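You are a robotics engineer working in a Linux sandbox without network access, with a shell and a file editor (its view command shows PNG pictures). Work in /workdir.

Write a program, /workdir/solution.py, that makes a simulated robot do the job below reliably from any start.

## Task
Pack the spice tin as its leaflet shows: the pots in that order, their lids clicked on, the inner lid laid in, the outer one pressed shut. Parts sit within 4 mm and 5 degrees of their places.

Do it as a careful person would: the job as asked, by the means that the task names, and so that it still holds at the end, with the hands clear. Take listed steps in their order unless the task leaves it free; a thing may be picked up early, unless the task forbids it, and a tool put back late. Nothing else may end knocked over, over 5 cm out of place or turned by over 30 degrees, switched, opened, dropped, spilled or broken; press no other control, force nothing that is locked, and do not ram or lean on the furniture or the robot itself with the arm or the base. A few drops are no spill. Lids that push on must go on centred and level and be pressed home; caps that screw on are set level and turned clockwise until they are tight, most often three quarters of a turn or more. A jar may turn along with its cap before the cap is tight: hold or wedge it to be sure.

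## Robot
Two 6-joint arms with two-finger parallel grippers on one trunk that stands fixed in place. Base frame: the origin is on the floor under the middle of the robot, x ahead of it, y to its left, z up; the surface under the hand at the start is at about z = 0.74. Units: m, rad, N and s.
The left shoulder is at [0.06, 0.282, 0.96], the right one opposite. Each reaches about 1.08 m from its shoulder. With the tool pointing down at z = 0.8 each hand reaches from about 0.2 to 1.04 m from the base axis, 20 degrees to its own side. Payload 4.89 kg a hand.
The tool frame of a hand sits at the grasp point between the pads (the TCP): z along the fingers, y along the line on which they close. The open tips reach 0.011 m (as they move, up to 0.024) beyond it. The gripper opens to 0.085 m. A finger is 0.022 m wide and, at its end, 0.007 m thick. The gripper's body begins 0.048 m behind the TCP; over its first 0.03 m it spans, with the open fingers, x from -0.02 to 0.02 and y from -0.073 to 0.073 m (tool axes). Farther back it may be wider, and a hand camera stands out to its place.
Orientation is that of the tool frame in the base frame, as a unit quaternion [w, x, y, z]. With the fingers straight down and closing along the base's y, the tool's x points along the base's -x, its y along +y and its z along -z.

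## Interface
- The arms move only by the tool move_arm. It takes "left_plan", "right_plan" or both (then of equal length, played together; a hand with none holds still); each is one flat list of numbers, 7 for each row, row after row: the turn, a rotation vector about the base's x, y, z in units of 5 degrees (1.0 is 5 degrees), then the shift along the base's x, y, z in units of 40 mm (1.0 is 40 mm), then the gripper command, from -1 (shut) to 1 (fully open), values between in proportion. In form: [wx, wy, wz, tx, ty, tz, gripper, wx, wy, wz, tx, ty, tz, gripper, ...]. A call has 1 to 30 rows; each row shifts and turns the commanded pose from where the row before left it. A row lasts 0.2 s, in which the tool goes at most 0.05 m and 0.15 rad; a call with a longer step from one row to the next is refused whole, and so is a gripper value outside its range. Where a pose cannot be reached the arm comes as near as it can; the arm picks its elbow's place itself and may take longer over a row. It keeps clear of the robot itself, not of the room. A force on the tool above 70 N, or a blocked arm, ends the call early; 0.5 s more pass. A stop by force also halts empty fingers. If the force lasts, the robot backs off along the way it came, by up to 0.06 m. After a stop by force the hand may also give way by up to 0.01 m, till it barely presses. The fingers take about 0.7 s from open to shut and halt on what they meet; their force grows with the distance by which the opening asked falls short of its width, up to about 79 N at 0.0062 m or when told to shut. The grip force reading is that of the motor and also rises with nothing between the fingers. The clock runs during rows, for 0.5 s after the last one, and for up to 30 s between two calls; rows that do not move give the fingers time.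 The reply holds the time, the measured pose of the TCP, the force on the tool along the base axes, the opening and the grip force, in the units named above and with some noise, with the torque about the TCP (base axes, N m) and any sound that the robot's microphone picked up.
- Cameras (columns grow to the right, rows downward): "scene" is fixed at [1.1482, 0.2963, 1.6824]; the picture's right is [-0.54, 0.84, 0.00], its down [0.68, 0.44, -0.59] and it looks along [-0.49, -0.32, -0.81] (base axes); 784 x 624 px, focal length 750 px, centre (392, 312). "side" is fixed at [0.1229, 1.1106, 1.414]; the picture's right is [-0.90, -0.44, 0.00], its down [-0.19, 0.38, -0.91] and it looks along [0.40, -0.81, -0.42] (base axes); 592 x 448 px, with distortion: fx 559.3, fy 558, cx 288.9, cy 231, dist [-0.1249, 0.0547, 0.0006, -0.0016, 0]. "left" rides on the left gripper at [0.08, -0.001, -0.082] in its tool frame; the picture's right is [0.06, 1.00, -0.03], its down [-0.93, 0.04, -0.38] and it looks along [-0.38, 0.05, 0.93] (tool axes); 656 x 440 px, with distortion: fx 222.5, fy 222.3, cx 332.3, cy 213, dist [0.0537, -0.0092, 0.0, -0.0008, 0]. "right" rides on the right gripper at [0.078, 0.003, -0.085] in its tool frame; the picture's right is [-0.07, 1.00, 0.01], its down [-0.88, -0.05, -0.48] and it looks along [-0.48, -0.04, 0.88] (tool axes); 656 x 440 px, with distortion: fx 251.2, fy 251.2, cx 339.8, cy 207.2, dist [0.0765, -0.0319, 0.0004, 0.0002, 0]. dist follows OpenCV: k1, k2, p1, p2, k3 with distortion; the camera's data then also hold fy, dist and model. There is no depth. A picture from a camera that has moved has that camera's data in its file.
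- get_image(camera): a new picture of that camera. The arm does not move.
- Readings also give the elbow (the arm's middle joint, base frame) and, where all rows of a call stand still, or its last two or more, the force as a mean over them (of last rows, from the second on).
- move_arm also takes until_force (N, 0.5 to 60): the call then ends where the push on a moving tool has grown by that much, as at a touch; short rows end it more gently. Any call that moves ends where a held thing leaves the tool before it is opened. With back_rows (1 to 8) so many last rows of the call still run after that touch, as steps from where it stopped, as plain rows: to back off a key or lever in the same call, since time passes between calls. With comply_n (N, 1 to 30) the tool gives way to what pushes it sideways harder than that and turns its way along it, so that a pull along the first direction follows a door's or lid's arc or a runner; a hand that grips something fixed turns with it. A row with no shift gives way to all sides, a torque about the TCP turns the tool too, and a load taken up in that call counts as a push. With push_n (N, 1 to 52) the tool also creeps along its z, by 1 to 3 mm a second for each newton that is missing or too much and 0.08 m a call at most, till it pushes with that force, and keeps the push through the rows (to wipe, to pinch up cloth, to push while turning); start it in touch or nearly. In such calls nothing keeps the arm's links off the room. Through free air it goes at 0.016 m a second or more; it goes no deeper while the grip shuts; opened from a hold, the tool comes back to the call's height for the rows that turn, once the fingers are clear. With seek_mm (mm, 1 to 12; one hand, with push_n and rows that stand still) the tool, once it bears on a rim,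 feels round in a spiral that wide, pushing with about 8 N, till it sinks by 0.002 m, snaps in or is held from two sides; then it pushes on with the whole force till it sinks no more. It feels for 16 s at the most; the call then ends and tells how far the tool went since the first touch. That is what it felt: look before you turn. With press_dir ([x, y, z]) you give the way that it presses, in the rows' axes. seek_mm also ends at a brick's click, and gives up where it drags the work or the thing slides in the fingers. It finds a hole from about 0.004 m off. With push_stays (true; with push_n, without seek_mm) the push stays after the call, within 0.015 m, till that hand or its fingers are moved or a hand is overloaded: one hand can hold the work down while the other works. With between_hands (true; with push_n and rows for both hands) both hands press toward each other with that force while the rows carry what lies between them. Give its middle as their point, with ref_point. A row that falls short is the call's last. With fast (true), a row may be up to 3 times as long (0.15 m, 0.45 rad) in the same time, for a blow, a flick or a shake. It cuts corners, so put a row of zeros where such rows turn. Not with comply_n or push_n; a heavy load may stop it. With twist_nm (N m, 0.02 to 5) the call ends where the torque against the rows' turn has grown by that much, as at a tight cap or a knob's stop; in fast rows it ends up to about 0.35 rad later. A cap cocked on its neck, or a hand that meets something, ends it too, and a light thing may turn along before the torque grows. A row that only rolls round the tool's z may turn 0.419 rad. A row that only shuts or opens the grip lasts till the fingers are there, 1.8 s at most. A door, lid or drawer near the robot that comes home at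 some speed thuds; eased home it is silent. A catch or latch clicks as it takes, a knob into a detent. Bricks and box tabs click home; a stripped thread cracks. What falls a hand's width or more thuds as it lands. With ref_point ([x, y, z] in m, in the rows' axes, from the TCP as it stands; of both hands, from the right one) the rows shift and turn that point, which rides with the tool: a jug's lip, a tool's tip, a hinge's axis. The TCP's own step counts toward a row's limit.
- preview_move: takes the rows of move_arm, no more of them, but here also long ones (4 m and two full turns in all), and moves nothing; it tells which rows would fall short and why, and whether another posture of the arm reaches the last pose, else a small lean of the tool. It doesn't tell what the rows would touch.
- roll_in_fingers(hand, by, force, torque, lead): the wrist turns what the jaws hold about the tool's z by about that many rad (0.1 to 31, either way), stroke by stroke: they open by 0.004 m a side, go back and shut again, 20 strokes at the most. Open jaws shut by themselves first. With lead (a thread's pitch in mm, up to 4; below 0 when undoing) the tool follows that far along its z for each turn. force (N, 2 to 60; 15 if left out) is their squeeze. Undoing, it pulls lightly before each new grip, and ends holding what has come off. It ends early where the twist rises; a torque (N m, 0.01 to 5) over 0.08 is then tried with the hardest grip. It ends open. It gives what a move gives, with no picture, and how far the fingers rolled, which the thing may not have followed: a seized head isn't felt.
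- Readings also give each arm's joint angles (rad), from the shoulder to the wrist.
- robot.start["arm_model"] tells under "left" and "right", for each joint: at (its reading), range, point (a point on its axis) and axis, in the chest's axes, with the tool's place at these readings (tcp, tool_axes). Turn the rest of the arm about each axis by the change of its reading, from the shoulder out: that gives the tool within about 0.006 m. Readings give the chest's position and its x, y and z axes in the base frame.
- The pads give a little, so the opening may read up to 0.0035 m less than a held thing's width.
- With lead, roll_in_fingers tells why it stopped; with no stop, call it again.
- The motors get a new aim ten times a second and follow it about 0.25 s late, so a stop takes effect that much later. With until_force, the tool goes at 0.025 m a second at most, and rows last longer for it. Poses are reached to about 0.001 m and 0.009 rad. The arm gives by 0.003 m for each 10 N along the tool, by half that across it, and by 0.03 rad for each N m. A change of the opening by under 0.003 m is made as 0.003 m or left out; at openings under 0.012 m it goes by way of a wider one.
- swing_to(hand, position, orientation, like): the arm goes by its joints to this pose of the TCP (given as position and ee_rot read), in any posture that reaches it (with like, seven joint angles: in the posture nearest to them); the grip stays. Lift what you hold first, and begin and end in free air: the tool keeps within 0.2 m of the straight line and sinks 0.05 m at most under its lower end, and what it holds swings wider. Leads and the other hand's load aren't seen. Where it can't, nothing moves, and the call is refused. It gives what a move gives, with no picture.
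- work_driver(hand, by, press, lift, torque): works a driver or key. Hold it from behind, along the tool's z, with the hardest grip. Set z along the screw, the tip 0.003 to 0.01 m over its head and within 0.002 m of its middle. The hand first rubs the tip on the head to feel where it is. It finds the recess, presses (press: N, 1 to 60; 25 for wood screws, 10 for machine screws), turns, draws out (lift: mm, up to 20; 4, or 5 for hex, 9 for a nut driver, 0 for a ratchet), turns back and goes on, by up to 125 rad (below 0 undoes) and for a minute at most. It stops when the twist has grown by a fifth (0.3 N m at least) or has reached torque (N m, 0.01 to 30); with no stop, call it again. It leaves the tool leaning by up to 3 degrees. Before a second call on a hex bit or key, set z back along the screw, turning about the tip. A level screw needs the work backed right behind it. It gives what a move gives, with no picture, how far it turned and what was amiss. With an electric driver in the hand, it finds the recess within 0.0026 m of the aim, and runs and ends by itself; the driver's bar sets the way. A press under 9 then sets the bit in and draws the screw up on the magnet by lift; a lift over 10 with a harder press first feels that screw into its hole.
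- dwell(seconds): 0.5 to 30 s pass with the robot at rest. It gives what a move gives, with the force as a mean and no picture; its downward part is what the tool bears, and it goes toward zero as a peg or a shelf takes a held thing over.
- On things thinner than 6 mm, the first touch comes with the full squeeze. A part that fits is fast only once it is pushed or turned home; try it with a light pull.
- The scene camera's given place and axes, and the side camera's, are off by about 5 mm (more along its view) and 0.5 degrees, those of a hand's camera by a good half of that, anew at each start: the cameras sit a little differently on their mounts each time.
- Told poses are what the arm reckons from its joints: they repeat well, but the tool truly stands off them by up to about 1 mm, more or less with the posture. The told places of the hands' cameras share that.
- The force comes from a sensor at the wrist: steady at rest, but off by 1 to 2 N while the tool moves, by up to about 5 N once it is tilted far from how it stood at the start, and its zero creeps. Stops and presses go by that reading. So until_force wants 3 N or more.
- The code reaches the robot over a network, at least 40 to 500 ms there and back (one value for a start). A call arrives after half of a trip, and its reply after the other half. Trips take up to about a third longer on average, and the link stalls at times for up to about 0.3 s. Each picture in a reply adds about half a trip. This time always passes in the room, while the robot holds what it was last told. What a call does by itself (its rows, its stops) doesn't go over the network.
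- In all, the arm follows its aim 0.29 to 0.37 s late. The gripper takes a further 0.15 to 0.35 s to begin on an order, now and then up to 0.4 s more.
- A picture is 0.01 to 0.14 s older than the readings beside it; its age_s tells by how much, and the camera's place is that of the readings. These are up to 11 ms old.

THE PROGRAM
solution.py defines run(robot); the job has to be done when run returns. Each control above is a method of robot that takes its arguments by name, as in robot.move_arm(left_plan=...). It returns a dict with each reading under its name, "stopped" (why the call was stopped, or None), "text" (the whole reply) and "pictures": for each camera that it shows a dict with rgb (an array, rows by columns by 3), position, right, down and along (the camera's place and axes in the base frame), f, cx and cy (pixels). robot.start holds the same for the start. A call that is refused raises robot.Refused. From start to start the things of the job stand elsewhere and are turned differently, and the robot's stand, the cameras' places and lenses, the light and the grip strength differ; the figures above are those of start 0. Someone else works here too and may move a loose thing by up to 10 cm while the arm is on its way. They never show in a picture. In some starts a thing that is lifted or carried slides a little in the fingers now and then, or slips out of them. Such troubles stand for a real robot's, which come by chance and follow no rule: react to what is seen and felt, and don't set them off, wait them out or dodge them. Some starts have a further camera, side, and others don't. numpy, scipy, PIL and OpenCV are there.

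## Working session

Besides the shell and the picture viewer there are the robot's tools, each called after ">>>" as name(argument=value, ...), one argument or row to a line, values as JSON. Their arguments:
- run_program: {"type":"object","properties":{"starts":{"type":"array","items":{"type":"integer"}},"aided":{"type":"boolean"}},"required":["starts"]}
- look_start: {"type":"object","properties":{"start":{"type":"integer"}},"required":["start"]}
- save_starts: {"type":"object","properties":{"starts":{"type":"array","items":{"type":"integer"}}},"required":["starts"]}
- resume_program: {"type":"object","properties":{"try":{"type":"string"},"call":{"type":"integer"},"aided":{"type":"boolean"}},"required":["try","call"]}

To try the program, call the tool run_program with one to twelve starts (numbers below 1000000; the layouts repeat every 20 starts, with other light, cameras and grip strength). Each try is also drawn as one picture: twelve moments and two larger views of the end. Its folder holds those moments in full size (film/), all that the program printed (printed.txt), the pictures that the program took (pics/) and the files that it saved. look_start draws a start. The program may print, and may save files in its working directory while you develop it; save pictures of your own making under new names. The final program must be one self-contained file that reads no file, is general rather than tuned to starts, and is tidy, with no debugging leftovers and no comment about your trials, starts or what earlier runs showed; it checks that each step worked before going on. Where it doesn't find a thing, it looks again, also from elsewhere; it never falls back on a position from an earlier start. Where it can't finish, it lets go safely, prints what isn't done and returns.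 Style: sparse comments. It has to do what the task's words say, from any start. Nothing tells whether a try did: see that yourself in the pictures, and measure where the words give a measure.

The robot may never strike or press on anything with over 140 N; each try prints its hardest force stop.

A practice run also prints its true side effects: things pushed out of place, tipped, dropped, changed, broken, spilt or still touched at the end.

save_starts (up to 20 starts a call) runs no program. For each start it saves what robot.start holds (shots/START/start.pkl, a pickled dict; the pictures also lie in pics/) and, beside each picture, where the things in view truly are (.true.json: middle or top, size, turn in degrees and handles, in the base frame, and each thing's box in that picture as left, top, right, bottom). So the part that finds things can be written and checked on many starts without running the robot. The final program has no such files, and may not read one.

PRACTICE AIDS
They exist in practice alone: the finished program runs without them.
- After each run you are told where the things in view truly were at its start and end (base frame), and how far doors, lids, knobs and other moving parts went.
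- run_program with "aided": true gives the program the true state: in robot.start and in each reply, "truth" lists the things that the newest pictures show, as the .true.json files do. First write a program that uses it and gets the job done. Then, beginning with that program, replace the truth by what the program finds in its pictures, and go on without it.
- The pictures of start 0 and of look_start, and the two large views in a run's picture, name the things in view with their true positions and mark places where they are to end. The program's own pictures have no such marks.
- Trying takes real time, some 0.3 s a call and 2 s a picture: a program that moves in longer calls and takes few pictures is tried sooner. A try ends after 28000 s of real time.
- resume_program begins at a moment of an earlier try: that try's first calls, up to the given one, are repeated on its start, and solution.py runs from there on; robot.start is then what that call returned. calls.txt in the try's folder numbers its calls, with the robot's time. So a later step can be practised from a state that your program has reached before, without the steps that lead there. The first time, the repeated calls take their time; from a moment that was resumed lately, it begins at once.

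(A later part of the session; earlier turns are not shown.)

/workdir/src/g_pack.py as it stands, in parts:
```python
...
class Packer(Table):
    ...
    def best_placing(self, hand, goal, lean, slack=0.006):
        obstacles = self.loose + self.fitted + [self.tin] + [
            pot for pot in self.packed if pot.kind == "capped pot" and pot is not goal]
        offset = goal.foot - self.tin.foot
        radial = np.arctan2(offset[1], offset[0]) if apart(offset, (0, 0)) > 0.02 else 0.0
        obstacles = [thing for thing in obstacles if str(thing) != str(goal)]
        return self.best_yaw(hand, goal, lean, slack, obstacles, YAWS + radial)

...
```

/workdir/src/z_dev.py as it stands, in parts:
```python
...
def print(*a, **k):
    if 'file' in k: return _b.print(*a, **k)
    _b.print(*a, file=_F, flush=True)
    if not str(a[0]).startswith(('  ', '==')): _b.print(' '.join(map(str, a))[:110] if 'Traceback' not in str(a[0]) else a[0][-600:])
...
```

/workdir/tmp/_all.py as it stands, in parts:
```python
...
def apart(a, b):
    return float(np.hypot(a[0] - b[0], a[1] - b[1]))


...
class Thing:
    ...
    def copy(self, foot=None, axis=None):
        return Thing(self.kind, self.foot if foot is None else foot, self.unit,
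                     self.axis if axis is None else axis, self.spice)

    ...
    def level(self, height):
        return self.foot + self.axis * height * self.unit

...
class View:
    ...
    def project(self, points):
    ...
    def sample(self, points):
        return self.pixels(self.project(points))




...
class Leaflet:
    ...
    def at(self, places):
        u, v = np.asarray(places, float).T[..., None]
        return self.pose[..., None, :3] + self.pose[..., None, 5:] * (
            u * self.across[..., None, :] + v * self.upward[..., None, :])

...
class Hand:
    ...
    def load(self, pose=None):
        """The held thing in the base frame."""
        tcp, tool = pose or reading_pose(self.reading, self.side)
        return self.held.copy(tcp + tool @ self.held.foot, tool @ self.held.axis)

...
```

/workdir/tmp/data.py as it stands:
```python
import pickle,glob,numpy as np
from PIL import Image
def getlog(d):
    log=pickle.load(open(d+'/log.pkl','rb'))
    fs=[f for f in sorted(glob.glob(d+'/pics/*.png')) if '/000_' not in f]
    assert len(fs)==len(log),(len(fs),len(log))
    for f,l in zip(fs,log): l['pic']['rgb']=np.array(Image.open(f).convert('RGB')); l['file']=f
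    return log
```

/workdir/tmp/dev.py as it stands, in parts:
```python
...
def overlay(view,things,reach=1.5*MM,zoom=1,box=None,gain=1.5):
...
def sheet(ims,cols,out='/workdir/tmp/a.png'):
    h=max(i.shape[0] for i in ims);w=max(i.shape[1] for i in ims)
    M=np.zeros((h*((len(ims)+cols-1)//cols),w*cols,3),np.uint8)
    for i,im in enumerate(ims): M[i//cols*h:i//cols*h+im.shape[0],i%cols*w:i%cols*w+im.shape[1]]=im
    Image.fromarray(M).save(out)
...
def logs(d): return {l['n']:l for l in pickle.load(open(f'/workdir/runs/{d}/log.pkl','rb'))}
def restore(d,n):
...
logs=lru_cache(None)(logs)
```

```bash
cd /workdir && cat tmp/dev.py; for s in 18 19; do echo == $s; head -c 3000 runs/015_start$s/dev.txt; head -40 runs/015_start$s/moves.txt | cut -c1-220; done
```

```text
import sys,glob,pickle,json,time
sys.path.insert(0,'/workdir/tmp')
from data import getlog
from PIL import Image
_src=''.join(open(f).read() for f in sorted(glob.glob('/workdir/src/[a-y]_*.py')))
open('/workdir/tmp/_all.py','w').write(_src)
exec(compile(_src,'/workdir/tmp/_all.py','exec'))
np.set_printoptions(precision=2,suppress=True,linewidth=200)
def kind_of(n):
    return 'tin' if 'spice tin' in n else 'inner lid' if 'inner' in n else 'pot lid' if 'pot lid' in n else 'pot' if n.endswith(' pot') else 'outer lid' if 'lid' in n else None
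def true_things(T,unit):
    out=[]
    for t in T:
        k=kind_of(t['name'])
        if k:
            th=Thing(k,[*t['centre'][:2],t['foot_top_z'][0]],unit,spice=t['name'].split()[0] if k=='pot' else None); th.true=th.foot.copy(); th.ttilt=t['tilt']; out.append(th)
    return out
def load_run(d):
    log=getlog(d); mounts={}
    for l in log:
        h=l['hand']; r=l['read']; q=r[h+'_ee_rot']
        if h not in mounts: mounts[h]=Mount(l['pic'],np.array(r[h+'_position']),Rotation.from_quat([*q[1:],q[0]]).as_matrix())
        l['view']=View(l['pic'],mounts[h],r[h+'_finger_gap'])
    unit=[t['size'][0] for l in log for t in l['truth'] if 'spice tin' in t['name']][0]/172
    return log,mounts,unit
def overlay(view,things,reach=1.5*MM,zoom=1,box=None,gain=1.5):
    x0,y0,x1,y1=box or (0,0,view.rgb.shape[1],view.rgb.shape[0])
    M=np.array([[zoom,0,-x0*zoom],[0,zoom,-y0*zoom]],float)
    im=cv2.warpAffine(np.clip(view.rgb*gain*(0.6+0.4*view.clear[...,None])+(1-view.clear[...,None])*[30,0,0],0,255).astype(np.uint8),M,(int((x1-x0)*zoom),int((y1-y0)*zoom)),flags=cv2.INTER_CUBIC)
    for t in things:
        for c in t.shape.circles:
            tr=trace(view,t,c,reach)
            if not len(tr.points): continue
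            for p,f,s in zip(view.project(tr.points),tr.found,tr.strength):
                cv2.circle(im,tuple(((p-[x0,y0])*zoom).round().astype(int)),0 if zoom<3 else 1,(255,255,0),-1)
                if zoom>=3 and s>0.3: cv2.circle(im,tuple(((f-[x0,y0])*zoom).round().astype(int)),1,(255,0,0) if s>0.7 else (255,0,255),-1)
    return im
def crop(view,t,size=320,**k):
    p=view.project(np.vstack([t.level(h)+heading(np.linspace(0,6.3,30))*t.radius*1.15 for h in (0,t.shape.height)]))
    c=(p.max(0)+p.min(0))/2; r=min((p.max(0)-p.min(0)).max()/2,330)
    return cv2.resize(overlay(view,[t],zoom=size/(2*r),box=(c[0]-r,c[1]-r,c[0]+r,c[1]+r),**k),(size,size),interpolation=cv2.INTER_NEAREST)
def sheet(ims,cols,out='/workdir/tmp/a.png'):
    h=max(i.shape[0] for i in ims);w=max(i.shape[1] for i in ims)
    M=np.zeros((h*((len(ims)+cols-1)//cols),w*cols,3),np.uint8)
    for i,im in enumerate(ims): M[i//cols*h:i//cols*h+im.shape[0],i%cols*w:i%cols*w+im.shape[1]]=im
    Image.fromarray(M).save(out)
def load_pic(f):
    d=json.load(open(f[:-4]+'.json')); d['rgb']=np.array(Image.open(f).convert('RGB')); return d
def start_mounts(s):
    d=pickle.load(open(f'/workdir/shots/{s}/start.pkl','rb'))
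    return d,{h:Mount(d['pictures'][h],np.array(d[h+'_position']),Rotation.from_quat(np.roll(d[h+'_ee_rot'],-1)).as_matrix()) for h in('left','right')}
def polar(v,t,h,r0,r1,sc=8,gain=1.3):
    a=np.linspace(0,2*np.pi,900); az=np.arctan2(*(v.place-t.foot)[1::-1])
    r=np.arange(r0,r1,1/sc)
    P=t.level(h)+heading(a+az-np.pi/2)[None]*r[:,None,None]*t.unit
    c,seen=v.sample(P); im=np.clip(c*gain*(0.5+0.5*seen[...,None]),0,255).astype(np.uint8).copy()
    for x in range(int(r0)+1,int(r1)):
        if x%2==0:
            y=int((x-r0)*sc); im[y,::150]=[255,0,0]; im[y,1::150]=[255,0,0];im[y,2::150]=[255,0,0]; cv2.putText(im,str(x),(5,y+4),0,0.35,(255,255,0))
    im[-2:]=0
    return im
class Fake:
    class Refused(Exception): pass
    def __init__(s,n): s.start=pickle.load(open(f'/workdir/shots/{n%20}/start.pkl','rb'))
def logs(d): return {l['n']:l for l in pickle.load(open(f'/workdir/runs/{d}/log.pkl','rb'))}
def restore(d,n):
    l=logs(d)[n]; st=l['state']; P=Packer(Fake(int(d.split('start')[1])))
    mk=lambda t: None if t is None else Thing(*t)
    P.mat,P.unit,P.tin,P.mat_outline,P.tones,P.order=st['mat'],st['unit'],mk(st['tin']),st['outline'],st['tones'],st['order']
    P.leaflet=None if st['leaflet'] is None else Leaflet(st['leaflet'])
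    for k in('loose','packed','fitted'): setattr(P,k,[mk(t) for t in st[k]])
    for h in P.hands:
        x=st['hands'][h.side]; h.mount.place,h.mount.axes,h.mount.error,h.mount.calibrated,h.held,P.edges[h],h.berth,h.lane=x['place'],x['axes'],x['error'],x['cal'],mk(x['held']),x['edge'],x['berth'],x['lane']
    h=[h for h in P.hands if h.side==l['hand']][0]
    return P,h,View(load_pic(picfile(d,n)),h.mount,l['gap']),l['truth']

def picfile(d,n):
    fs=sorted([f for f in glob.glob(f'/workdir/runs/{d}/pics/*.png') if '/000_' not in f],key=lambda f:int(f.split('/')[-1].split('_')[0]))
    ks=list(logs(d)); assert len(ks)==len(fs),(len(ks),len(fs))
    return fs[ks.index(n)]
logs=lru_cache(None)(logs)
== 18
== finding the kit call 0 t 0
  scale 1.076 mat 0.7504
  stock [('orange pot', 0.95), ('brown pot', 0.95), ('black pot', 0.97), ('white pot', 1.06), ('red pot', 0.98), ('yellow pot', 0.98), ('green pot', 0.96), ('outer lid', 0.65), ('pot lid', 0.62), ('pot lid', 0.55), ('pot lid', 0.8), ('pot lid', 0.59), ('pot lid', 0.65), ('pot lid', 0.52), ('inner lid', 0.65), ('pot lid', 0.69), ('tin', 0.39)] [0.376, 0.474]
  calib left k 1.0755 mat 0.7536 [ 0.4  2.5 -1.6] [(1.081, 0.753)]
finding the kit: the mat was not where the camera saw it
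  scale 1.076 mat 0.7531
  stock [('black pot', 0.97), ('orange pot', 0.97), ('brown pot', 0.98), ('white pot', 1.04), ('red pot', 0.96), ('yellow pot', 0.91), ('green pot', 0.96), ('outer lid', 0.61), ('pot lid', 0.67), ('pot lid', 0.62), ('pot lid', 0.81), ('pot lid', 0.61), ('pot lid', 0.59), ('pot lid', 0.54), ('inner lid', 0.55), ('pot lid', 0.59), ('tin', 0.44)] [0.376, 0.476]
  calib left k 1.0759 mat 0.7534 [ 0.   2.4 -1.8] [(1.081, 0.753)]
  calib right k 1.0774 mat 0.7533 [ 2.1 -0.3 -3.8] [(1.081, 0.753)]
== reading the leaflet call 77 t 188.2
  order ['red', 'black', 'orange', 'green', 'yellow', 'brown', 'white']
== packing pot 1 call 81 t 194.7
  measure 86 red pot left lean 5 yaw -45 [756.6 -70.6 753.6] err[ 0.6 -0.6  0.6] tilt 0/0
  took gap-w -0.3 F 92.6 dz 0.4
  load 94 sup 0.64 change [-0.5 -0.3  0.2] [-0. -0.] before err[ 1.  -0.8  0.2] tilt 0/0 after err[ 1.  -1.4  0.1] tilt 0/0
  tin 94 True moved [1.7 0.4] sup 0.65 0.49 err[ 1.3 -0.6 -0.2] pots 
  lower 99 over -0.2 off [0.3 0.4]
  tin 103 True moved [-0.1  0.1] sup 0.71 0.69 err[ 1.2 -0.5 -0.2] pots 1.1/84
== packing pot 2 call 103 t 235.2
  measure 107 black pot left lean 5 yaw 75 [605.1  16.4 753. ] err[ 1.1 -0.6  0. ] tilt 0/0
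  took gap-w -0.7 F 93.1 dz -0.3
  load 115 sup 0.01 change [-1.1 -0.4 -0.2] [ 0. -0.] before err[ 0.4  0.4 -0. ] tilt 0/0 after err[ 1.5 -0.   0.3] tilt 0/0
  tin 115 True moved [0.2 0.3] sup 0.54 0.49 err[ 1.5 -0.2 -0.2] pots 1.1/92
  lower 120 over 6.1 off [0.2 0.2]
  tin 124 True moved [ 0.2 -0.1] sup 0.67 0.69 err[ 1.6 -0.3 -0.2] pots 0.5/93 1.8/93
== packing pot 3 call 124 t 272.6
  measure 128 orange pot left lean 5 yaw -15 [603.1  86.4 753.6] err[ 1.1 -0.6  0.6] tilt 0/0
  took gap-w -0.7 F 92.5 dz 0.3
  load 136 sup 0.34 change [-1.2 -1.2 -0.4] [1.2 1. ] before err[ 0.7 -0.7 -0. ] tilt 0/0 after err[ 1.9 -0.4  0.4] tilt 2/0
  tin 136 True moved [0.1 0.1] sup 0.59 0.49 err[ 1.7 -0.2 -0.2] pots 0.3/87 1.8/86
  lower 141 over 7.4 off [ 0.7 -0.1]
  tin 145 True moved [0.  0.2] sup 0.70 0.69 err[ 1.7  0.1 -0.2] pots 0.3/92 1.3/93 1.7/93
== packing pot 4 call 145 t 307.4
  measure 149 green pot left lean 5 yaw 30 [820.7 228.7 754.3] err[ 0.7 -0.3  1.3] tilt 0/0
  took gap-w -0.7 F 92.6 dz 1.0
  load 157 sup 0.62 change [-0.6 -0.5  0.7] [-0.   0.3] before err[ 0.8 -0.5  0.9] tilt 0/0 after err[0.8 0.3 0.2] tilt 0/0
  tin 157 True moved [-0.3 -0.1] sup 0.67 0.49 err[ 1.5 -0.  -0.2] pots 0.2/93 1.3/88 1.4/87
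  lower 162 1 2.2 l 7 d [-214.3    8.9  -14.7]  p [ 384.4  272.6 1099.7] F [0.7, -0.2, 0.2] M [0.03, 0.1, 0.0] gap 0.0851 0.0  
2 3.7 r 3 d [-20.8   0.  -52.7]  p [ 560.1 -202.7 1050.4] F [-0.1, -0.1, 0.4] M [0.03, -0.04, 0.0] gap 0.0851 0.0  
4 5.7 r 4 d [109.9   0.1  -0.3]  p [ 670.1 -202.9 1049.4] F [-0.4, 0.2, 0.0] M [-0.06, -0.05, 0.04] gap 0.0851 0.0  
6 7.7 r 4 d [110.    0.2   0.2]  p [ 779.9 -202.  1049.9] F [-0.2, 0.2, 0.2] M [-0.06, -0.02, 0.0] gap 0.0851 0.0  
8 11.3 r 12 d [-414.9  -34.1   50.1]  p [ 365.3 -236.7 1100.4] F [0.4, 0.2, -0.3] M [-0.07, 0.02, 0.0] gap 0.0851 0.2  
9 13.4 l 6 d [175.7 -32.5 -49.8]  p [ 559.9  239.7 1049.4] F [-0.2, 0.2, 0.0] M [-0.03, -0.01, 0.0] gap 0.0851 0.0  
11 15.4 l 4 d [110.    0.1   0.2]  p [ 670.3  240.2 1050.4] F [-0.3, -0.4, 0.3] M [0.06, -0.04, 0.0] gap 0.0851 0.0  
13 17.4 l 4 d [109.9  -0.1  -0.1]  p [ 779.   239.9 1049.8] F [-0.1, 0.2, 0.4] M [-0.03, 0.0, 0.01] gap 0.0851 0.1  
15 35.1 l 16 d [-120.9  -56.7 -149.5]  p [658.4 183.1 900.3] F [0.0, -0.1, -0.1] M [0.03, 0.01, 0.01] gap 0.0851 0.0  
17 39.9 l 18 d [0.1 0.  0. ]  p [658.4 183.  900.4] F [0.3, -0.2, 0.2] M [0.05, 0.05, 0.0] gap 0.0851 0.2  
19 44.7 l 18 d [0.1 0.1 0. ]  p [658.4 182.7 900.3] F [0.3, 0.1, -0.1] M [-0.01, 0.03, 0.0] gap 0.0851 0.2  
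21 46.5 l 3 d [-79.9   0.1   0. ]  p [578.1 183.1 900.5] F [0.0, 0.0, -0.1] M [0.01, -0.02, -0.01] gap 0.0851 0.0  
23 53.5 l 19 d [ 65.2   5.  -37. ]  p [643.3 188.5 862.2] F [-0.3, -0.2, 0.0] M [0.01, -0.05, -0.02] gap 0.0 74.4  
24 57.4 l 15 d [  0.1  -0.  -73.5] uf p [642.7 188.8 789.4] F [0.0, 0.2, 0.1] M [-0.02, 0.0, 0.03] gap 0.0 73.9  
25 59.8 l 18 d [  0.  -0. -35.] uf p [642.9 188.8 777.8] F [-0.6, 0.0, 0.5] M [0.0, -0.05, 0.0] gap 0.0 73.7  stopped in row 8 (left hand): the force on the tool changed by as much as was asked; the commanded pose now li
26 61.4 l 4 d [ 1.  -0.5 85.6]  p [643.8 187.8 863.1] F [-0.1, 0.4, -0.3] M [-0.05, -0.01, -0.01] gap 0.0 73.6  
27 64.5 l 11 d [-259.7   84.3  236.9]  p [ 383.2  272.5 1099.6] F [0.1, 0.0, -0.5] M [0.01, 0.02, 0.01] gap 0.0 73.9  
28 68.4 r 15 d [ 293.7  219.8 -196.6]  p [659.1 -16.4 904. ] F [-0.1, -0.1, 0.0] M [-0.02, -0.02, 0.0] gap 0.0851 0.0  
30 73.2 r 18 d [-0.  -0.1 -0.1]  p [659.1 -16.4 904.2] F [-0.5, 0.0, 0.1] M [-0.02, -0.07, 0.0] gap 0.0851 0.1  
32 78.0 r 18 d [-0.  -0.1 -0.1]  p [659.  -16.3 904.1] F [-0.2, -0.1, 0.0] M [-0.02, -0.08, 0.01] gap 0.0851 0.1  
34 79.8 r 3 d [-80.   -0.1  -0.1]  p [578.7 -16.3 904.8] F [0.3, -0.2, -0.1] M [0.01, 0.02, -0.03] gap 0.0851 0.1  
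36 87.2 r 21 d [110.  -50.1 -37.2]  p [689.4 -66.9 866.4] F [0.0, 0.6, 0.4] M [-0.1, -0.02, 0.01] gap 0.0 73.8  
37 90.5 r 15 d [ -0.1   0.  -73.7] uf p [689.6 -66.4 813.2] F [-0.2, 0.2, 1.5] M [0.0, 0.04, 0.01] gap 0.0 74.1  stopped in row 13 (right hand): the force on the tool changed by as much as was asked; the commanded pose n
38 91.9 r 28 d [ -0.7  -0.3 -55.4] uf p [689.6 -66.4 813.2] F [-0.1, 0.3, 1.2] M [-0.04, -0.02, 0.0] gap 0.0 73.6  stopped in row 3 (right hand): the force on the tool changed by as much as was asked; the commanded pose 
39 93.3 r 3 d [-0.7 -0.3 53.4]  p [688.1 -67.2 866.2] F [0.2, 0.3, -0.1] M [-0.03, 0.03, -0.01] gap 0.0 74.3  
40 97.0 r 9 d [-128.4 -135.5  187.3]  p [ 559.8 -202.8 1053.2] F [0.5, 0.3, -0.1] M [-0.05, 0.09, 0.0] gap 0.0851 0.0  
42 99.0 r 4 d [110.1   0.1   0.2]  p [ 670.5 -202.7 1053.9] F [-0.2, 0.2, -0.2] M [-0.02, -0.01, -0.03] gap 0.0851 0.0  
44 101.0 r 4 d [109.9   0.1  -0.1]  p [ 779.7 -202.6 1053.9] F [-0.2, 0.1, 0.4] M [-0.01, -0.05, 0.01] gap 0.0851 0.0  
46 104.7 r 12 d [-414.8  -33.9   46.4]  p [ 364.9 -236.9 1099.9] F [0.4, 0.5, 0.3] M [-0.07, 0.04, -0.02] gap 0.0851 0.0  
47 106.7 l 6 d [176.2 -32.4 -46.3]  p [ 559.5  239.7 1052.7] F [-0.3, 0.7, 0.2] M [-0.09, -0.04, 0.01] gap 0.0847 0.1  
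49 108.7 l 4 d [110.1   0.1   0.3]  p [ 670.1  239.9 1053.5] F [-0.5, 0.2, -0.1] M [-0.03, -0.07, 0.0] gap 0.0847 0.1  
51 110.7 l 4 d [110.   0.   0.]  p [ 779.5  239.8 1053.1] F [-0.1, 0.2, -0.3] M [-0.05, -0.01, -0.01] gap 0.0847 0.0  
53 127.0 l 16 d [-123.2  -55.  -150.4]  p [657.3 184.3 903.4] F [0.3, 0.2, -0.3] M [-0.02, 0.05, 0.02] gap 0.0847 0.2  
55 131.8 l 18 d [-0.1  0.1 -0.1]  p [657.  184.5 903.5] F [0.0, 0.2, -0.1] M [-0.04, 0.02, 0.0] gap 0.0847 0.0  
57 136.6 l 18 d [-0.1  0.1 -0.1]  p [657.2 184.2 903.1] F [0.1, 0.7, -0.5] M [-0.08, 0.03, 0.01] gap 0.0847 0.1  
59 138.6 l 4 d [-80.1   0.2  -0. ]  p [576.7 184.8 903.2] F [0.2, 0.4, -0.2] M [-0.05, 0.02, 0.0] gap 0.0847 0.0  
61 145.8 l 19 d [ 65.   5. -37.]  p [641.6 190.2 865.6] F [-0.1, 0.4, -0.3] M [-0.05, -0.02, 0.01] gap 0.0 73.9  
62 149.6 l 15 d [  0.   -0.  -73.7] uf p [641.8 190.3 792.2] F [0.0, 0.4, 0.0] M [-0.05, 0.0, 0.01] gap 0.0 74.1  
63 152.4 l 18 d [ -0.   0. -35.] uf p [641.8 190.1 777.6] F [-0.1, 0.3, 0.5] M [-0.07, -0.03, 0.0] gap 0.0 83.0  stopped in row 10 (left hand): the force on the tool changed by as much as was asked; the commanded pose no
64 154.1 l 4 d [-0.1 -0.1 88.5]  p [641.4 190.2 866. ] F [0.0, 0.2, -0.8] M [-0.04, -0.02, 0.02] gap 0.0 74.0  
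== 19
== finding the kit call 0 t 0
  scale 1.031 mat 0.7500
  stock [('red pot', 0.99), ('yellow pot', 0.95), ('black pot', 0.98), ('white pot', 1.07), ('orange pot', 0.9), ('brown pot', 0.98), ('green pot', 0.98), ('pot lid', 0.69), ('pot lid', 0.61), ('outer lid', 0.66), ('pot lid', 0.87), ('pot lid', 0.72), ('pot lid', 0.87), ('pot lid', 0.65), ('pot lid', 0.56), ('inner lid', 0.77), ('tin', 0.49)] [0.438, 0.374]
finding the kit: the mat was not where the camera saw it
  scale 1.029 mat 0.7501
  stock [('red pot', 1.0), ('black pot', 0.98), ('yellow pot', 0.95), ('white pot', 1.08), ('orange pot', 0.95), ('green pot', 0.98), ('brown pot', 1.0), ('pot lid', 0.68), ('pot lid', 0.61), ('outer lid', 0.6), ('pot lid', 0.77), ('pot lid', 0.83), ('pot lid', 0.84), ('pot lid', 0.67), ('pot lid', 0.56), ('inner lid', 0.8), ('tin', 0.34)] [0.438, 0.374]
  calib left k 1.0304 mat 0.7451 [ 3.1 -1.9 -5.6] [(1.029, 0.745)]
  calib right k 1.0285 mat 0.7448 [-4.3  0.1  9.3] [(1.029, 0.745)]
== reading the leaflet call 65 t 171.6
  order ['brown', 'red', 'orange', 'green', 'black', 'yellow', 'white']
== packing pot 1 call 67 t 174.4
  measure 72 brown pot left lean 0 yaw 45 [793.7 122.8 746. ] err[ 0.7 -0.2  0.2] tilt 0/0
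  took gap-w 0.1 F 87.3 dz 1.2
  load 80 sup 0.55 change [-0.2 -0.6  0.6] [-0.2 -0.1] before err[ 0.5 -0.5  1. ] tilt 0/0 after err[ 0.  -1.   0.4] tilt 0/0
  tin 80 True moved [1.  0.3] sup 0.54 0.54 err[ 0.2 -0.9 -0.4] pots 
  lower 85 over 0.3 off [-0.   0.1]
  tin 89 True moved [ 0.1 -0. ] sup 0.55 0.72 err[ 0.3 -0.9 -0.4] pots 0.8/91
== packing pot 2 call 89 t 219.7
  measure 94 red pot right lean 0 yaw 45 [ 575.4 -134.7  744.5] err[ 0.4 -0.7 -1.4] tilt 0/0
  took gap-w -0.3 F 88.2 dz -0.3
  load 102 sup 0.26 change [-0.6 -1.1 -0.3] [0.3 1.1] before err[-0.2  0.6 -1.1] tilt 0/1 after err[ 0.3 -0.2 -0.8] tilt 1/1
  tin 102 True moved [-0.7  0.7] sup 0.76 0.55 err[-0.4 -0.3 -0.4] pots 0.8/91
  lower 107 over 7.1 off [-0.4 -0.1]
  tin 111 True moved [0.2 0.2] sup 0.76 0.70 err[-0.2 -0.1 -0.4] pots 0.8/87 1.1/91
== packing pot 3 call 111 t 261.5
  measure 115 orange pot right lean 0 yaw 15 [ 690.5 -171.3  745.1] err[ 0.5 -0.3 -0.7] tilt 0/0
  took gap-w -1.5 F 87.5 dz 0.3
  load 123 sup 0.35 change [-0.2 -1.5 -0.3] [0.6 1.5] before err[-0.2 -0.1 -0.1] tilt 0/0 after err[ 0.7 -0.7  0.2] tilt 1/0
  tin 123 True moved [-0.3  0. ] sup 0.75 0.54 err[-0.5 -0.1 -0.4] pots 0.9/92 1.1/91
  lower 128 over 7.4 off [0.4 0.3]
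  tin 132 True moved [-0.2  0. ] sup 0.77 0.71 err[-0.7 -0.  -0.4] pots 0.8/94 0.7/84 1.6/93
== packing pot 4 call 132 t 298.5
  measure 137 green pot left lean 0 yaw -45 [720.3 147.1 745.5] err[ 0.3 -0.9 -0.3] tilt 0/0
  took gap-w -1.8 F 88.1 dz 0.7
  load 145 sup 0.45 change [-0.3 -0.4  0.6] [ 0.7 -0.1] before err[-0.1 -0.2  0.3] tilt 0/0 after err[ 0.2  0.2 -0.3] tilt 1/0
  tin 145 True moved [ 0.8 -0.7] sup 0.64 0.53 err[ 0.1 -0.7 -0.4] pots 0.9/70 0.6/83 1.6/83
  lower 150 over 5.1 off [0.2 0.5]
  tin 154 True moved [0.1 0.1] sup 1 2.6 l 9 d [-277.4  -23.4   40.2]  p [ 399.7  314.4 1099.7] F [0.4, -0.2, 0.2] M [0.04, 0.04, -0.01] gap 0.0852 0.0  
2 4.3 r 3 d [42.5  0.  -7.4]  p [ 560.1 -215.8 1049.5] F [-0.2, 0.3, 0.4] M [-0.05, -0.03, 0.0] gap 0.0852 0.1  
4 6.6 r 4 d [109.9   0.3   0.3]  p [ 670.  -214.8 1050.1] F [-0.2, 0.6, 0.0] M [-0.1, -0.05, 0.0] gap 0.0852 0.0  
6 9.0 r 4 d [110.   -0.2  -0. ]  p [ 779.9 -215.1 1050.2] F [0.2, 0.3, 0.1] M [-0.05, 0.03, -0.01] gap 0.0852 0.0  
8 12.9 r 12 d [-413.8  -22.9   49.9]  p [ 366.9 -238.4 1099.6] F [0.0, 0.5, -0.1] M [-0.08, -0.04, 0.0] gap 0.0852 0.2  
9 15.1 l 6 d [160.2 -74.4 -49.8]  p [ 559.5  239.7 1049.6] F [-0.3, 0.3, 0.2] M [-0.06, -0.03, -0.01] gap 0.0852 0.0  
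11 17.4 l 4 d [110.2   0.1   0.2]  p [ 669.8  240.  1049.9] F [-0.4, 0.0, 0.5] M [-0.02, -0.07, 0.0] gap 0.0852 0.0  
13 19.7 l 4 d [110.1   0.    0. ]  p [ 779.5  240.4 1049.3] F [-0.4, -0.1, 0.2] M [0.01, -0.05, -0.01] gap 0.0852 0.1  
15 37.9 l 15 d [-114.5 -187.1 -149.9]  p [665.1  52.4 900.2] F [0.0, 0.9, 0.2] M [-0.12, 0.01, 0.0] gap 0.0852 0.1  
17 43.1 l 18 d [ 0.1  0.1 -0. ]  p [664.8  52.1 900. ] F [0.2, 0.3, 0.2] M [-0.04, 0.03, 0.0] gap 0.0852 0.0  
19 48.2 l 18 d [ 0.1  0.2 -0. ]  p [665.1  52.4 899.9] F [0.3, 0.2, 0.5] M [-0.03, 0.04, -0.01] gap 0.0852 0.1  
21 50.3 l 3 d [-79.9   0.1   0. ]  p [585.4  52.6 899.9] F [0.1, 0.5, -0.1] M [-0.07, 0.01, -0.01] gap 0.0852 0.0  
23 59.0 l 20 d [ 65.    5.1 -37. ]  p [649.9  58.3 864.3] F [-0.3, -0.1, 0.4] M [-0.01, -0.05, -0.01] gap 0.0 69.9  
24 63.1 l 15 d [  0.1  -0.1 -74.1] uf p [650.2  58.4 794.9] F [0.5, 0.0, 1.2] M [-0.06, 0.02, 0.0] gap 0.0 69.8  stopped in row 15 (left hand): the force on the tool changed by as much as was asked; the commanded pose no
25 64.5 l 21 d [  0.2  -0.4 -40.7] uf p [650.3  58.3 794.9] F [0.5, 0.1, 0.9] M [-0.02, 0.04, 0.01] gap 0.0 69.8  stopped in row 3 (left hand): the force on the tool changed by as much as was asked; the commanded pose no
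26 66.1 l 3 d [ 0.1 -0.3 68.1]  p [649.6  58.1 862.6] F [-0.2, 0.0, 0.0] M [-0.01, -0.02, -0.02] gap 0.0 69.8  
27 69.8 l 13 d [-249.9  256.2  237.3]  p [ 399.9  314.  1099.5] F [-0.2, 0.2, 0.3] M [-0.03, -0.03, -0.01] gap 0.0 69.8  
28 72.3 r 7 d [193.6  22.9 -49.9]  p [ 561.  -215.7 1049.7] F [0.4, 0.8, 0.2] M [-0.11, 0.05, 0.0] gap 0.0852 0.2  
30 74.6 r 4 d [109.8   0.1   0.1]  p [ 670.4 -216.  1049.3] F [0.5, 1.1, 0.2] M [-0.17, 0.08, -0.02] gap 0.0852 0.0  
32 76.9 r 4 d [109.9   0.1   0.1]  p [ 779.7 -215.4 1049.4] F [0.1, 0.4, 0.4] M [-0.06, 0.01, -0.01] gap 0.0852 0.1  
34 80.8 r 12 d [-413.7  -22.8   50.1]  p [ 366.4 -239.2 1100.5] F [0.5, 0.7, 0.1] M [-0.08, 0.07, -0.01] gap 0.0852 0.1  
35 83.0 l 6 d [160.  -74.2 -49.8]  p [ 560.6  239.9 1049.4] F [0.0, 0.4, 0.2] M [-0.06, 0.0, -0.01] gap 0.0852 0.1  
37 85.3 l 4 d [109.8   0.    0.2]  p [ 670.3  240.2 1049.4] F [-0.5, 0.2, 0.1] M [-0.04, -0.07, 0.0] gap 0.0852 0.0  
39 87.7 l 4 d [109.9  -0.    0.1]  p [ 779.5  240.4 1049.3] F [-0.1, 0.3, 0.0] M [-0.06, -0.01, -0.01] gap 0.0852 0.1  
41 105.7 l 15 d [-130.7 -139.3 -149.7]  p [649.8 101.2 899.8] F [-0.3, 0.1, 0.3] M [-0.04, -0.05, -0.01] gap 0.0852 0.1  
43 111.0 l 18 d [-0.1 -0.1  0.1]  p [649.7 101.1 900.2] F [0.1, -0.1, 0.3] M [0.01, 0.02, 0.01] gap 0.0852 0.0  
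45 116.2 l 18 d [-0.1 -0.1 -0. ]  p [649.4 101.3 899.7] F [0.1, 0.4, 0.0] M [-0.07, 0.02, 0.0] gap 0.0852 0.0  
47 118.3 l 3 d [-80.   -0.1   0.1]  p [570.  101.5 899.7] F [0.3, 0.4, 0.1] M [-0.05, 0.04, 0.0] gap 0.0852 0.0  
49 126.2 l 20 d [ 64.8   4.9 -36.9]  p [634.1 106.9 863.1] F [-0.1, 0.2, 0.1] M [-0.04, -0.03, 0.0] gap 0.0 70.6  
50 130.2 l 15 d [  0.   -0.2 -73.8] uf p [634.3 107.1 790.1] F [-0.1, 0.6, 0.4] M [-0.09, -0.02, -0.02] gap 0.0 70.2  
51 133.8 l 18 d [  0.   0. -35.] uf p [634.  107.  769.3] F [-0.3, 0.2, 0.7] M [-0.04, -0.04, -0.01] gap 0.0 70.2  stopped in row 14 (left hand): the force on the tool changed by as much as was asked; the commanded pose 
52 135.6 l 4 d [ 0.2 -1.2 93.8]  p [634.4 106.3 863.7] F [-0.4, 0.0, -0.3] M [-0.01, -0.04, -0.03] gap 0.0 70.4  
53 138.7 l 11 d [-234.3  208.2  236.5]  p [ 400.7  313.4 1099. ] F [0.2, 0.1, 0.0] M [-0.01, 0.02, -0.01] gap 0.0 69.6  
54 142.8 r 15 d [ 283.   139.2 -205. ]  p [ 649.2 -100.8  895.8] F [0.3, 1.0, 0.4] M [-0.16, 0.02, 0.0] gap 0.0852 0.0  
56 147.8 r 18 d [ 0.   0.3 -0.1]  p [ 649.  -100.8  896.1] F [0.3, 0.6, 0.6] M [-0.08, 0.04, -0.02] gap 0.0852 0.1  
58 153.0 r 18 d [ 0.   0.3 -0.2]  p [ 649.  -100.6  896.1] F [-0.1, 0.6, 0.1] M [-0.09, -0.02, 0.0] gap 0.0852 0.1  
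60 155.0 r 3 d [-80.    0.3  -0.2]  p [ 568.9 -100.6  895.6] F [0.0, 0.7, -0.2] M [-0.09, 0.0, -0.02] gap 0.0852 0.1  
62 162.8 r 20 d [ 65.1  -4.7 -37.1]  p [ 633.4 -104.   858.1] F [-0.2, 1.0, 0.7] M [-0.16, -0.03, 0.0] gap 0.0 70.6  
63 166.8 r 15 d [  0.2  -0.  -73.8] uf p [ 633.7 -104.1  784.2] F [-0.1, 0.9, 0.2] M [-0.14, -0.03, 0.01] gap 0.0 69.9  
64 169.8 r 18 d [  0.   0. -35.] uf p [ 633.6 -104.3  769. ] F [-0.6, 0.4, 1.1] M [-0.07, -0.09, 0.0] gap 0.0 70.2  stopped in row 10 (right hand): the force on the tool changed by as much as was asked; the commanded pos
```

```bash
cd /workdir && cat > tmp/t1.py <<'E'
exec(open('/workdir/tmp/dev.py').read())
ims=[]
for d,ns,sp in (('015_start18',(29,35,43),(0.6896,-0.0664)),('015_start19',(16,22,38),(0.650,0.058))):
    print(list(logs(d))[:25])
    for n in ns:
        P,h,v,T=restore(d,n)
        im=overlay(v,P.things)
        p=v.project(np.array([[*sp,P.mat]]))[0]
        cv2.circle(im,tuple(p.round().astype(int)),5,(255,0,255),2)
        ims.append(im)
        print(n,[(t['name'],np.round(t['centre'][:2],3).tolist()) for t in T if apart(t['centre'],sp)<0.16])
        print('   ',[(str(t),np.round(t.foot[:2],3).tolist()) for t in P.things if apart(t.foot,sp)<0.16])
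sheet([ims[i] for i in (0,3,1,4,2,5)],2)
E
python tmp/t1.py
```

```text
[3, 5, 7, 10, 12, 14, 16, 18, 20, 22, 29, 31, 33, 35, 41, 43, 45, 48, 50, 52, 54, 56, 58, 60, 67]
29 [('black mustard pot', [0.604, 0.017]), ('red chilli pot', [0.756, -0.07]), ('white salt pot', [0.63, -0.048]), ('clear pot lid', [0.843, -0.098]), ('clear pot lid', [0.63, -0.134])]
    [('red pot', [0.758, -0.072]), ('pot lid', [0.632, -0.14]), ('pot lid', [0.845, -0.102]), ('white pot', [0.631, -0.049]), ('black pot', [0.605, 0.017])]
35 [('black mustard pot', [0.604, 0.017]), ('red chilli pot', [0.756, -0.07]), ('white salt pot', [0.63, -0.048]), ('clear pot lid', [0.843, -0.098]), ('clear pot lid', [0.63, -0.134])]
    [('red pot', [0.758, -0.072]), ('pot lid', [0.632, -0.14]), ('pot lid', [0.845, -0.102]), ('white pot', [0.631, -0.049]), ('black pot', [0.605, 0.017])]
43 [('black mustard pot', [0.604, 0.017]), ('red chilli pot', [0.756, -0.07]), ('white salt pot', [0.66, -0.044]), ('clear pot lid', [0.843, -0.098]), ('clear pot lid', [0.63, -0.134])]
    [('pot lid', [0.845, -0.099]), ('red pot', [0.757, -0.07]), ('white pot', [0.631, -0.048]), ('black pot', [0.606, 0.017]), ('pot lid', [0.631, -0.134])]
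[3, 5, 7, 10, 12, 14, 16, 18, 20, 22, 29, 31, 33, 36, 38, 40, 42, 44, 46, 48, 55, 57, 59, 61, 67]
16 [('round steel spice tin', [0.755, -0.046]), ('brown cumin pot', [0.793, 0.123]), ('yellow turmeric pot', [0.582, -0.062]), ('black mustard pot', [0.566, 0.112]), ('green cardamom pot', [0.72, 0.148]), ('white salt pot', [0.567, 0.004]), ('clear pot lid', [0.583, 0.176])]
    [('yellow pot', [0.582, -0.064]), ('black pot', [0.566, 0.111]), ('white pot', [0.568, 0.002]), ('brown pot', [0.793, 0.122]), ('green pot', [0.72, 0.146]), ('pot lid', [0.583, 0.175]), ('tin', [0.755, -0.047])]
22 [('round steel spice tin', [0.755, -0.046]), ('brown cumin pot', [0.793, 0.123]), ('yellow turmeric pot', [0.582, -0.062]), ('black mustard pot', [0.566, 0.112]), ('green cardamom pot', [0.72, 0.148]), ('white salt pot', [0.567, 0.004]), ('clear pot lid', [0.583, 0.176])]
    [('yellow pot', [0.582, -0.064]), ('black pot', [0.566, 0.111]), ('white pot', [0.568, 0.002]), ('brown pot', [0.793, 0.122]), ('green pot', [0.72, 0.146]), ('pot lid', [0.583, 0.175]), ('tin', [0.755, -0.047])]
38 [('round steel spice tin', [0.74, 0.002]), ('brown cumin pot', [0.793, 0.123]), ('yellow turmeric pot', [0.582, -0.062]), ('black mustard pot', [0.566, 0.112]), ('green cardamom pot', [0.72, 0.148]), ('white salt pot', [0.567, 0.004]), ('clear pot lid', [0.583, 0.176])]
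    [('brown pot', [0.794, 0.122]), ('green pot', [0.721, 0.147]), ('white pot', [0.568, 0.004]), ('black pot', [0.567, 0.111]), ('yellow pot', [0.583, -0.062]), ('pot lid', [0.583, 0.175]), ('tin', [0.755, -0.047])]
```

View /workdir/tmp/a.png

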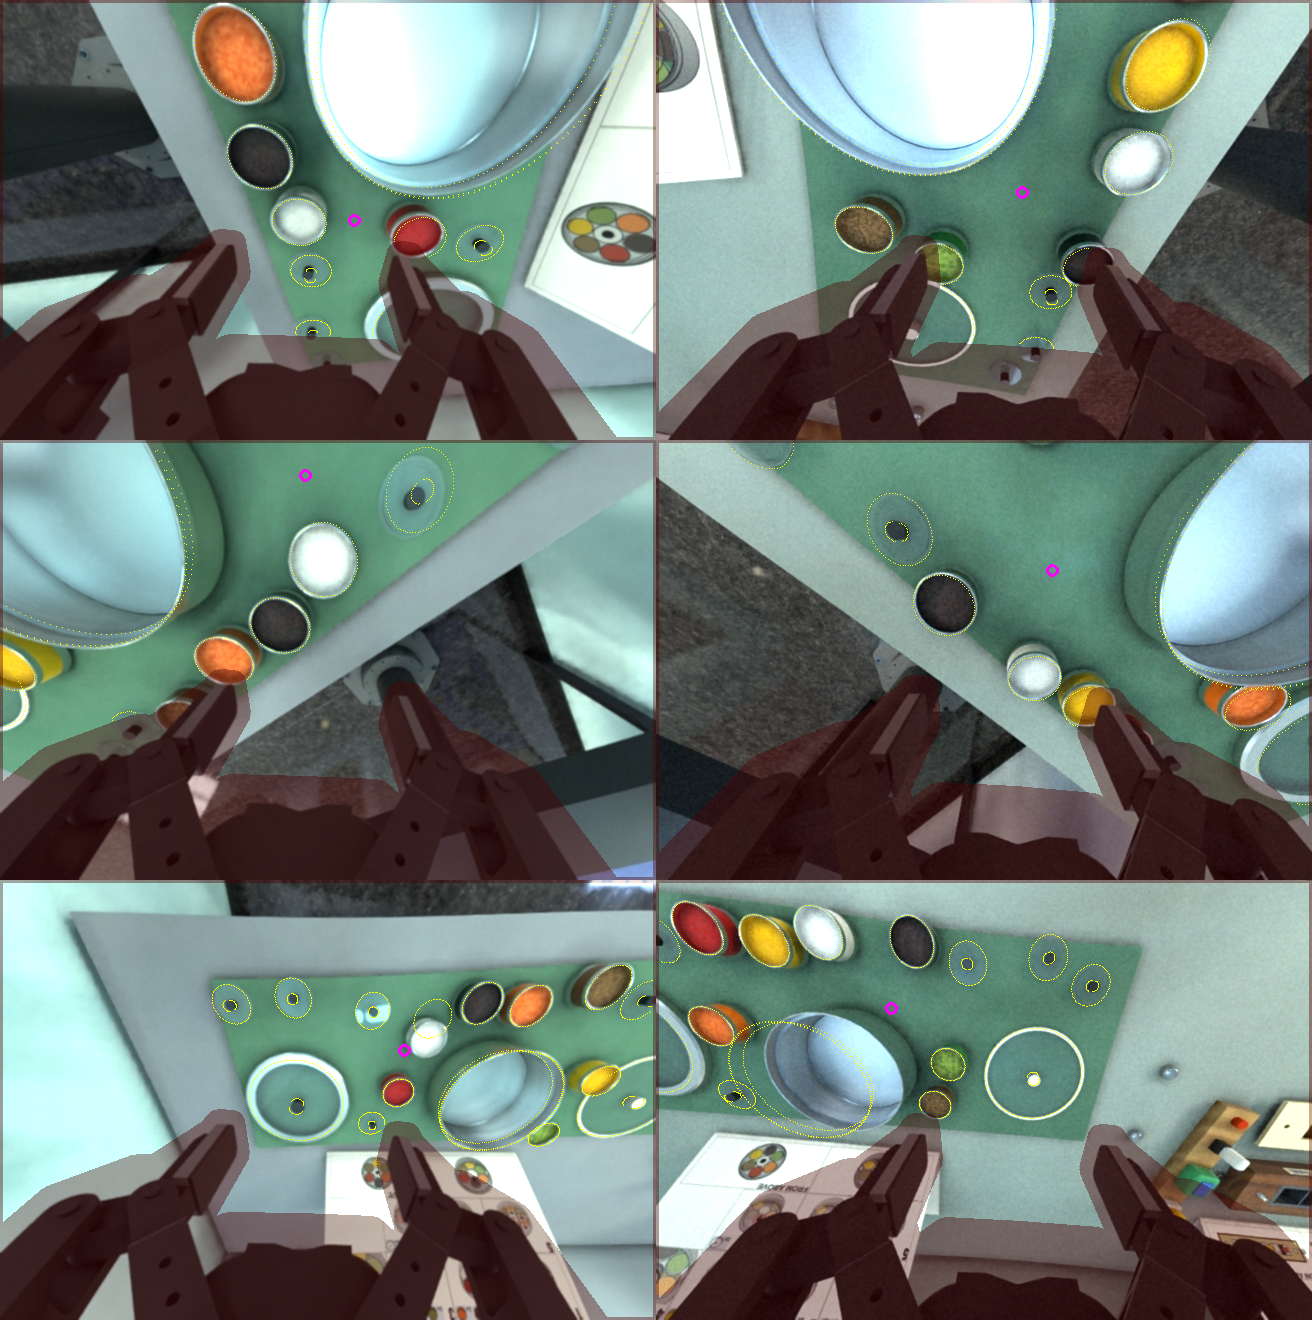

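```bash
cd /workdir && for s in 4 12 13 14 15 16 17 18 19 29; do echo "== $s"; grep -E "^  (order|lid|SLIDE|SEARCH|SETDOWN|!!)|press False|^[a-z]" runs/015_start$s/dev.txt | cut -c1-170; done
```

```text
== 4
  order ['black', 'brown', 'green', 'orange', 'red', 'yellow', 'white']
  SLIDE 111 green pot [ 2.8 -0. ]
  lid 418 [ 0.2 -0.3 -0.4] tilt 0.0
  lid 450 [-0.3  0.1  0.1] tilt 0.0
cpu 29 calls 452 time 756.5
== 12
  order ['black', 'green', 'yellow', 'orange', 'brown', 'red', 'white']
packing pot 1: the fingers missed the black pot
  lid 398 [-0.4 -0.4 -0.2] tilt 0.0
  lid 429 [ 0.5 -0.5  0.8] tilt 0.0
cpu 31 calls 431 time 771.7
== 13
  order ['black', 'brown', 'green', 'orange', 'red', 'yellow', 'white']
  SLIDE 91 black pot [1.8 2.3]
  !! 274 None stopped in row 9 (left hand): the held thing left the tool; the commanded pose is now the measured one
clicking the lid onto pot 3: the pot lid slipped out of the fingers
  SEARCH pot lid 274 276 pot lid [755.5 142.8 757.9] err[ 0.5 -0.2  1.6] tilt 0/0
  SLIDE 369 brown pot [2.  1.3]
  lid 451 [-0.   0.1  1.2] tilt 0.0
  lid 483 [0.7 0.3 0.6] tilt 0.0
cpu 27 calls 485 time 879.7
== 14
  order ['brown', 'red', 'yellow', 'green', 'orange', 'black', 'white']
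  lid 386 [ 0.2  0.2 -0.1] tilt 0.0
  lid 415 [ 0.3 -0.2  0.8] tilt 0.0
cpu 30 calls 417 time 761.0
== 15
  order ['black', 'yellow', 'red', 'green', 'brown', 'orange', 'white']
  lid 374 [ 0.2  0.  -0.5] tilt 0.0
  lid 403 [0.5 0.  0.3] tilt 0.0
cpu 28 calls 405 time 778.7
== 16
  order ['green', 'yellow', 'brown', 'black', 'orange', 'red', 'white']
  lid 398 [ 0.6 -0.  -0.8] tilt 0.0
  lid 424 [ 0.9 -0.1  0.5] tilt 0.0
cpu 28 calls 426 time 730.6
== 17
  order ['orange', 'brown', 'black', 'green', 'red', 'yellow', 'white']
  lid 412 [-0.  -0.7  0.6] tilt 0.0
  lid 441 [ 0.2 -0.6  0.2] tilt 0.0
cpu 30 calls 443 time 884.0
== 18
finding the kit: the mat was not where the camera saw it
  order ['red', 'black', 'orange', 'green', 'yellow', 'brown', 'white']
  lid 442 [ 0.4  0.4 -0.6] tilt 0.0
  lid 468 [0.7 0.8 0.4] tilt 0.0
cpu 44 calls 470 time 886.1
== 19
finding the kit: the mat was not where the camera saw it
  order ['brown', 'red', 'orange', 'green', 'black', 'yellow', 'white']
  SLIDE 312 red pot [2.6 0.9]
  SLIDE 380 yellow pot [-2.2  1.2]
  lid 467 [0.4 0.5 0.5] tilt 0.0
  lid 498 [-0.2 -0.4  0.5] tilt 0.0
cpu 45 calls 500 time 1038.2
== 29
  order ['green', 'yellow', 'orange', 'brown', 'red', 'black', 'white']
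  SLIDE 135 brown pot [1.5 2.1]
  lid 413 [0.9 0.3 0.3] tilt 0.0
  lid 440 [-0.   0.5  0.6] tilt 0.0
cpu 28 calls 442 time 835.4
```

```bash
cd /workdir && cat > tmp/orders.py <<'E'
exec(open('/workdir/tmp/dev.py').read())
ims=[]
for d in sys.argv[1:]:
    L=logs(d); ks=list(L)
    i=next(i for i,k in enumerate(ks) if L[k]['state']['order'])
    P2=restore(d,ks[i])[0]; P,h,v,T=restore(d,ks[i-1])
    u,w=np.meshgrid(np.linspace(0.14,0.34,200),np.linspace(0.21,0.01,200))
    a=np.clip(v.sample(P2.leaflet.at(np.stack([u,w],-1).reshape(-1,2)).reshape(200,200,3))[0]*1.1,0,255).astype(np.uint8).copy()
    cv2.putText(a,d.split('start')[1],(2,16),0,0.6,(255,0,0),2)
    j=[k for k in ks if len(L[k]['state']['packed'])==7 and all(t[0]=='capped pot' for t in L[k]['state']['packed'])]
    if j:
        P,h,v,T=restore(d,j[0])
        y,x=np.meshgrid(np.linspace(0.1,-0.1,200),np.linspace(0.1,-0.1,200))
        b=np.clip(v.sample(P.tin.level(37)+np.stack([x,y,0*x],-1))[0]*1.3,0,255).astype(np.uint8)
    else: b=a*0
    ims.append(np.hstack([a,b,np.zeros((200,10,3),np.uint8)]))
sheet(ims,3)
E
python tmp/orders.py 015_start{4,12,14,15,16,17,18,19,29}
```

```text
(no output)
```

View /workdir/tmp/a.png

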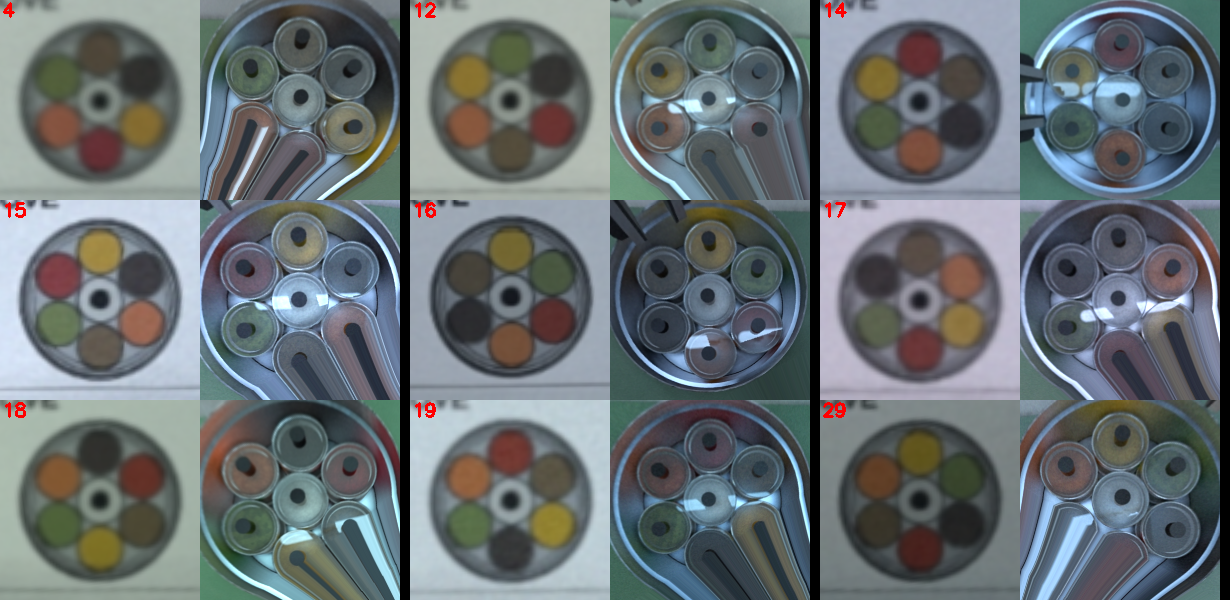

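```bash
cd /workdir && cat > tmp/t2.py <<'E'
exec(open('/workdir/tmp/dev.py').read())
import os
for s in range(20):
    f=glob.glob(f'shots/{s}/pics/*scene.true.json')[0]
    T=json.load(open(f))
    T=T if isinstance(T,list) else T.get('things',T)
    t=[x for x in T if 'spice tin' in x['name']]
    ds=sorted(d for d in glob.glob(f'runs/*_start{s}') if os.path.exists(d+'/dev.txt'))
    lf=None
    if ds:
        try:
            L=logs(ds[-1].split('/')[1]); lf=np.degrees(L[list(L)[-1]]['state']['leaflet'][3])
        except Exception as e: lf=str(e)
    if s==0: print(t); print([x['name'] for x in T])
    print(s,[ (k,t[0][k]) for k in t[0] if k in('yaw','turn')] if t else None,'leaflet',lf,[(x['name'],x.get('yaw',x.get('turn'))) for x in T if 'mat' in x['name'] or 'leaflet' in x['name']])
E
python tmp/t2.py
```

```text
[{'name': 'round steel spice tin', 'centre': [0.737, 0.034, 0.783], 'size': [0.172, 0.172, 0.068], 'yaw': 80.0, 'tilt': 0, 'foot_top_z': [0.749, 0.817], 'box': [331, 336, 460, 468]}]
['round steel spice tin', 'orange lentil pot', 'red chilli pot', 'brown cumin pot', 'green cardamom pot', 'black mustard pot', 'yellow turmeric pot', 'white salt pot', 'clear inner lid', 'clear pot lid', 'clear pot lid', 'clear pot lid', 'clear pot lid', 'clear pot lid', 'clear pot lid', 'clear pot lid']
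0 [('yaw', 80.0)] leaflet -5.0765978743421805 []
1 [('yaw', 92.0)] leaflet 0.4540278398652031 []
2 [('yaw', 89.0)] leaflet 13.549353392784182 []
3 [('yaw', 86.0)] leaflet -6.044337797257973 []
4 [('yaw', 91.0)] leaflet 12.808880365778867 []
5 [('yaw', 102.0)] leaflet 3.045691738147253 []
6 [('yaw', 91.0)] leaflet -7.135594908071891 []
7 [('yaw', 69.0)] leaflet 0.06189947598382736 []
8 [('yaw', 102.0)] leaflet -0.1414148070614852 []
9 [('yaw', 110.0)] leaflet 7.471233631201482 []
10 [('yaw', 88.0)] leaflet -0.4082281741649431 []
11 [('yaw', 79.0)] leaflet -3.7698287375350876 []
12 [('yaw', 78.0)] leaflet 1.000594487126131 []
13 [('yaw', 102.0)] leaflet -2.9960027864829737 []
14 [('yaw', -111.0)] leaflet -0.6258791149343506 []
15 [('yaw', 85.0)] leaflet -18.193035790589278 []
16 [('yaw', 89.0)] leaflet 14.272150626039629 []
17 [('yaw', 102.0)] leaflet 5.793428706024709 []
18 [('yaw', 113.0)] leaflet 4.479278601977617 []
19 [('yaw', 108.0)] leaflet -3.9241056188870926 []
```

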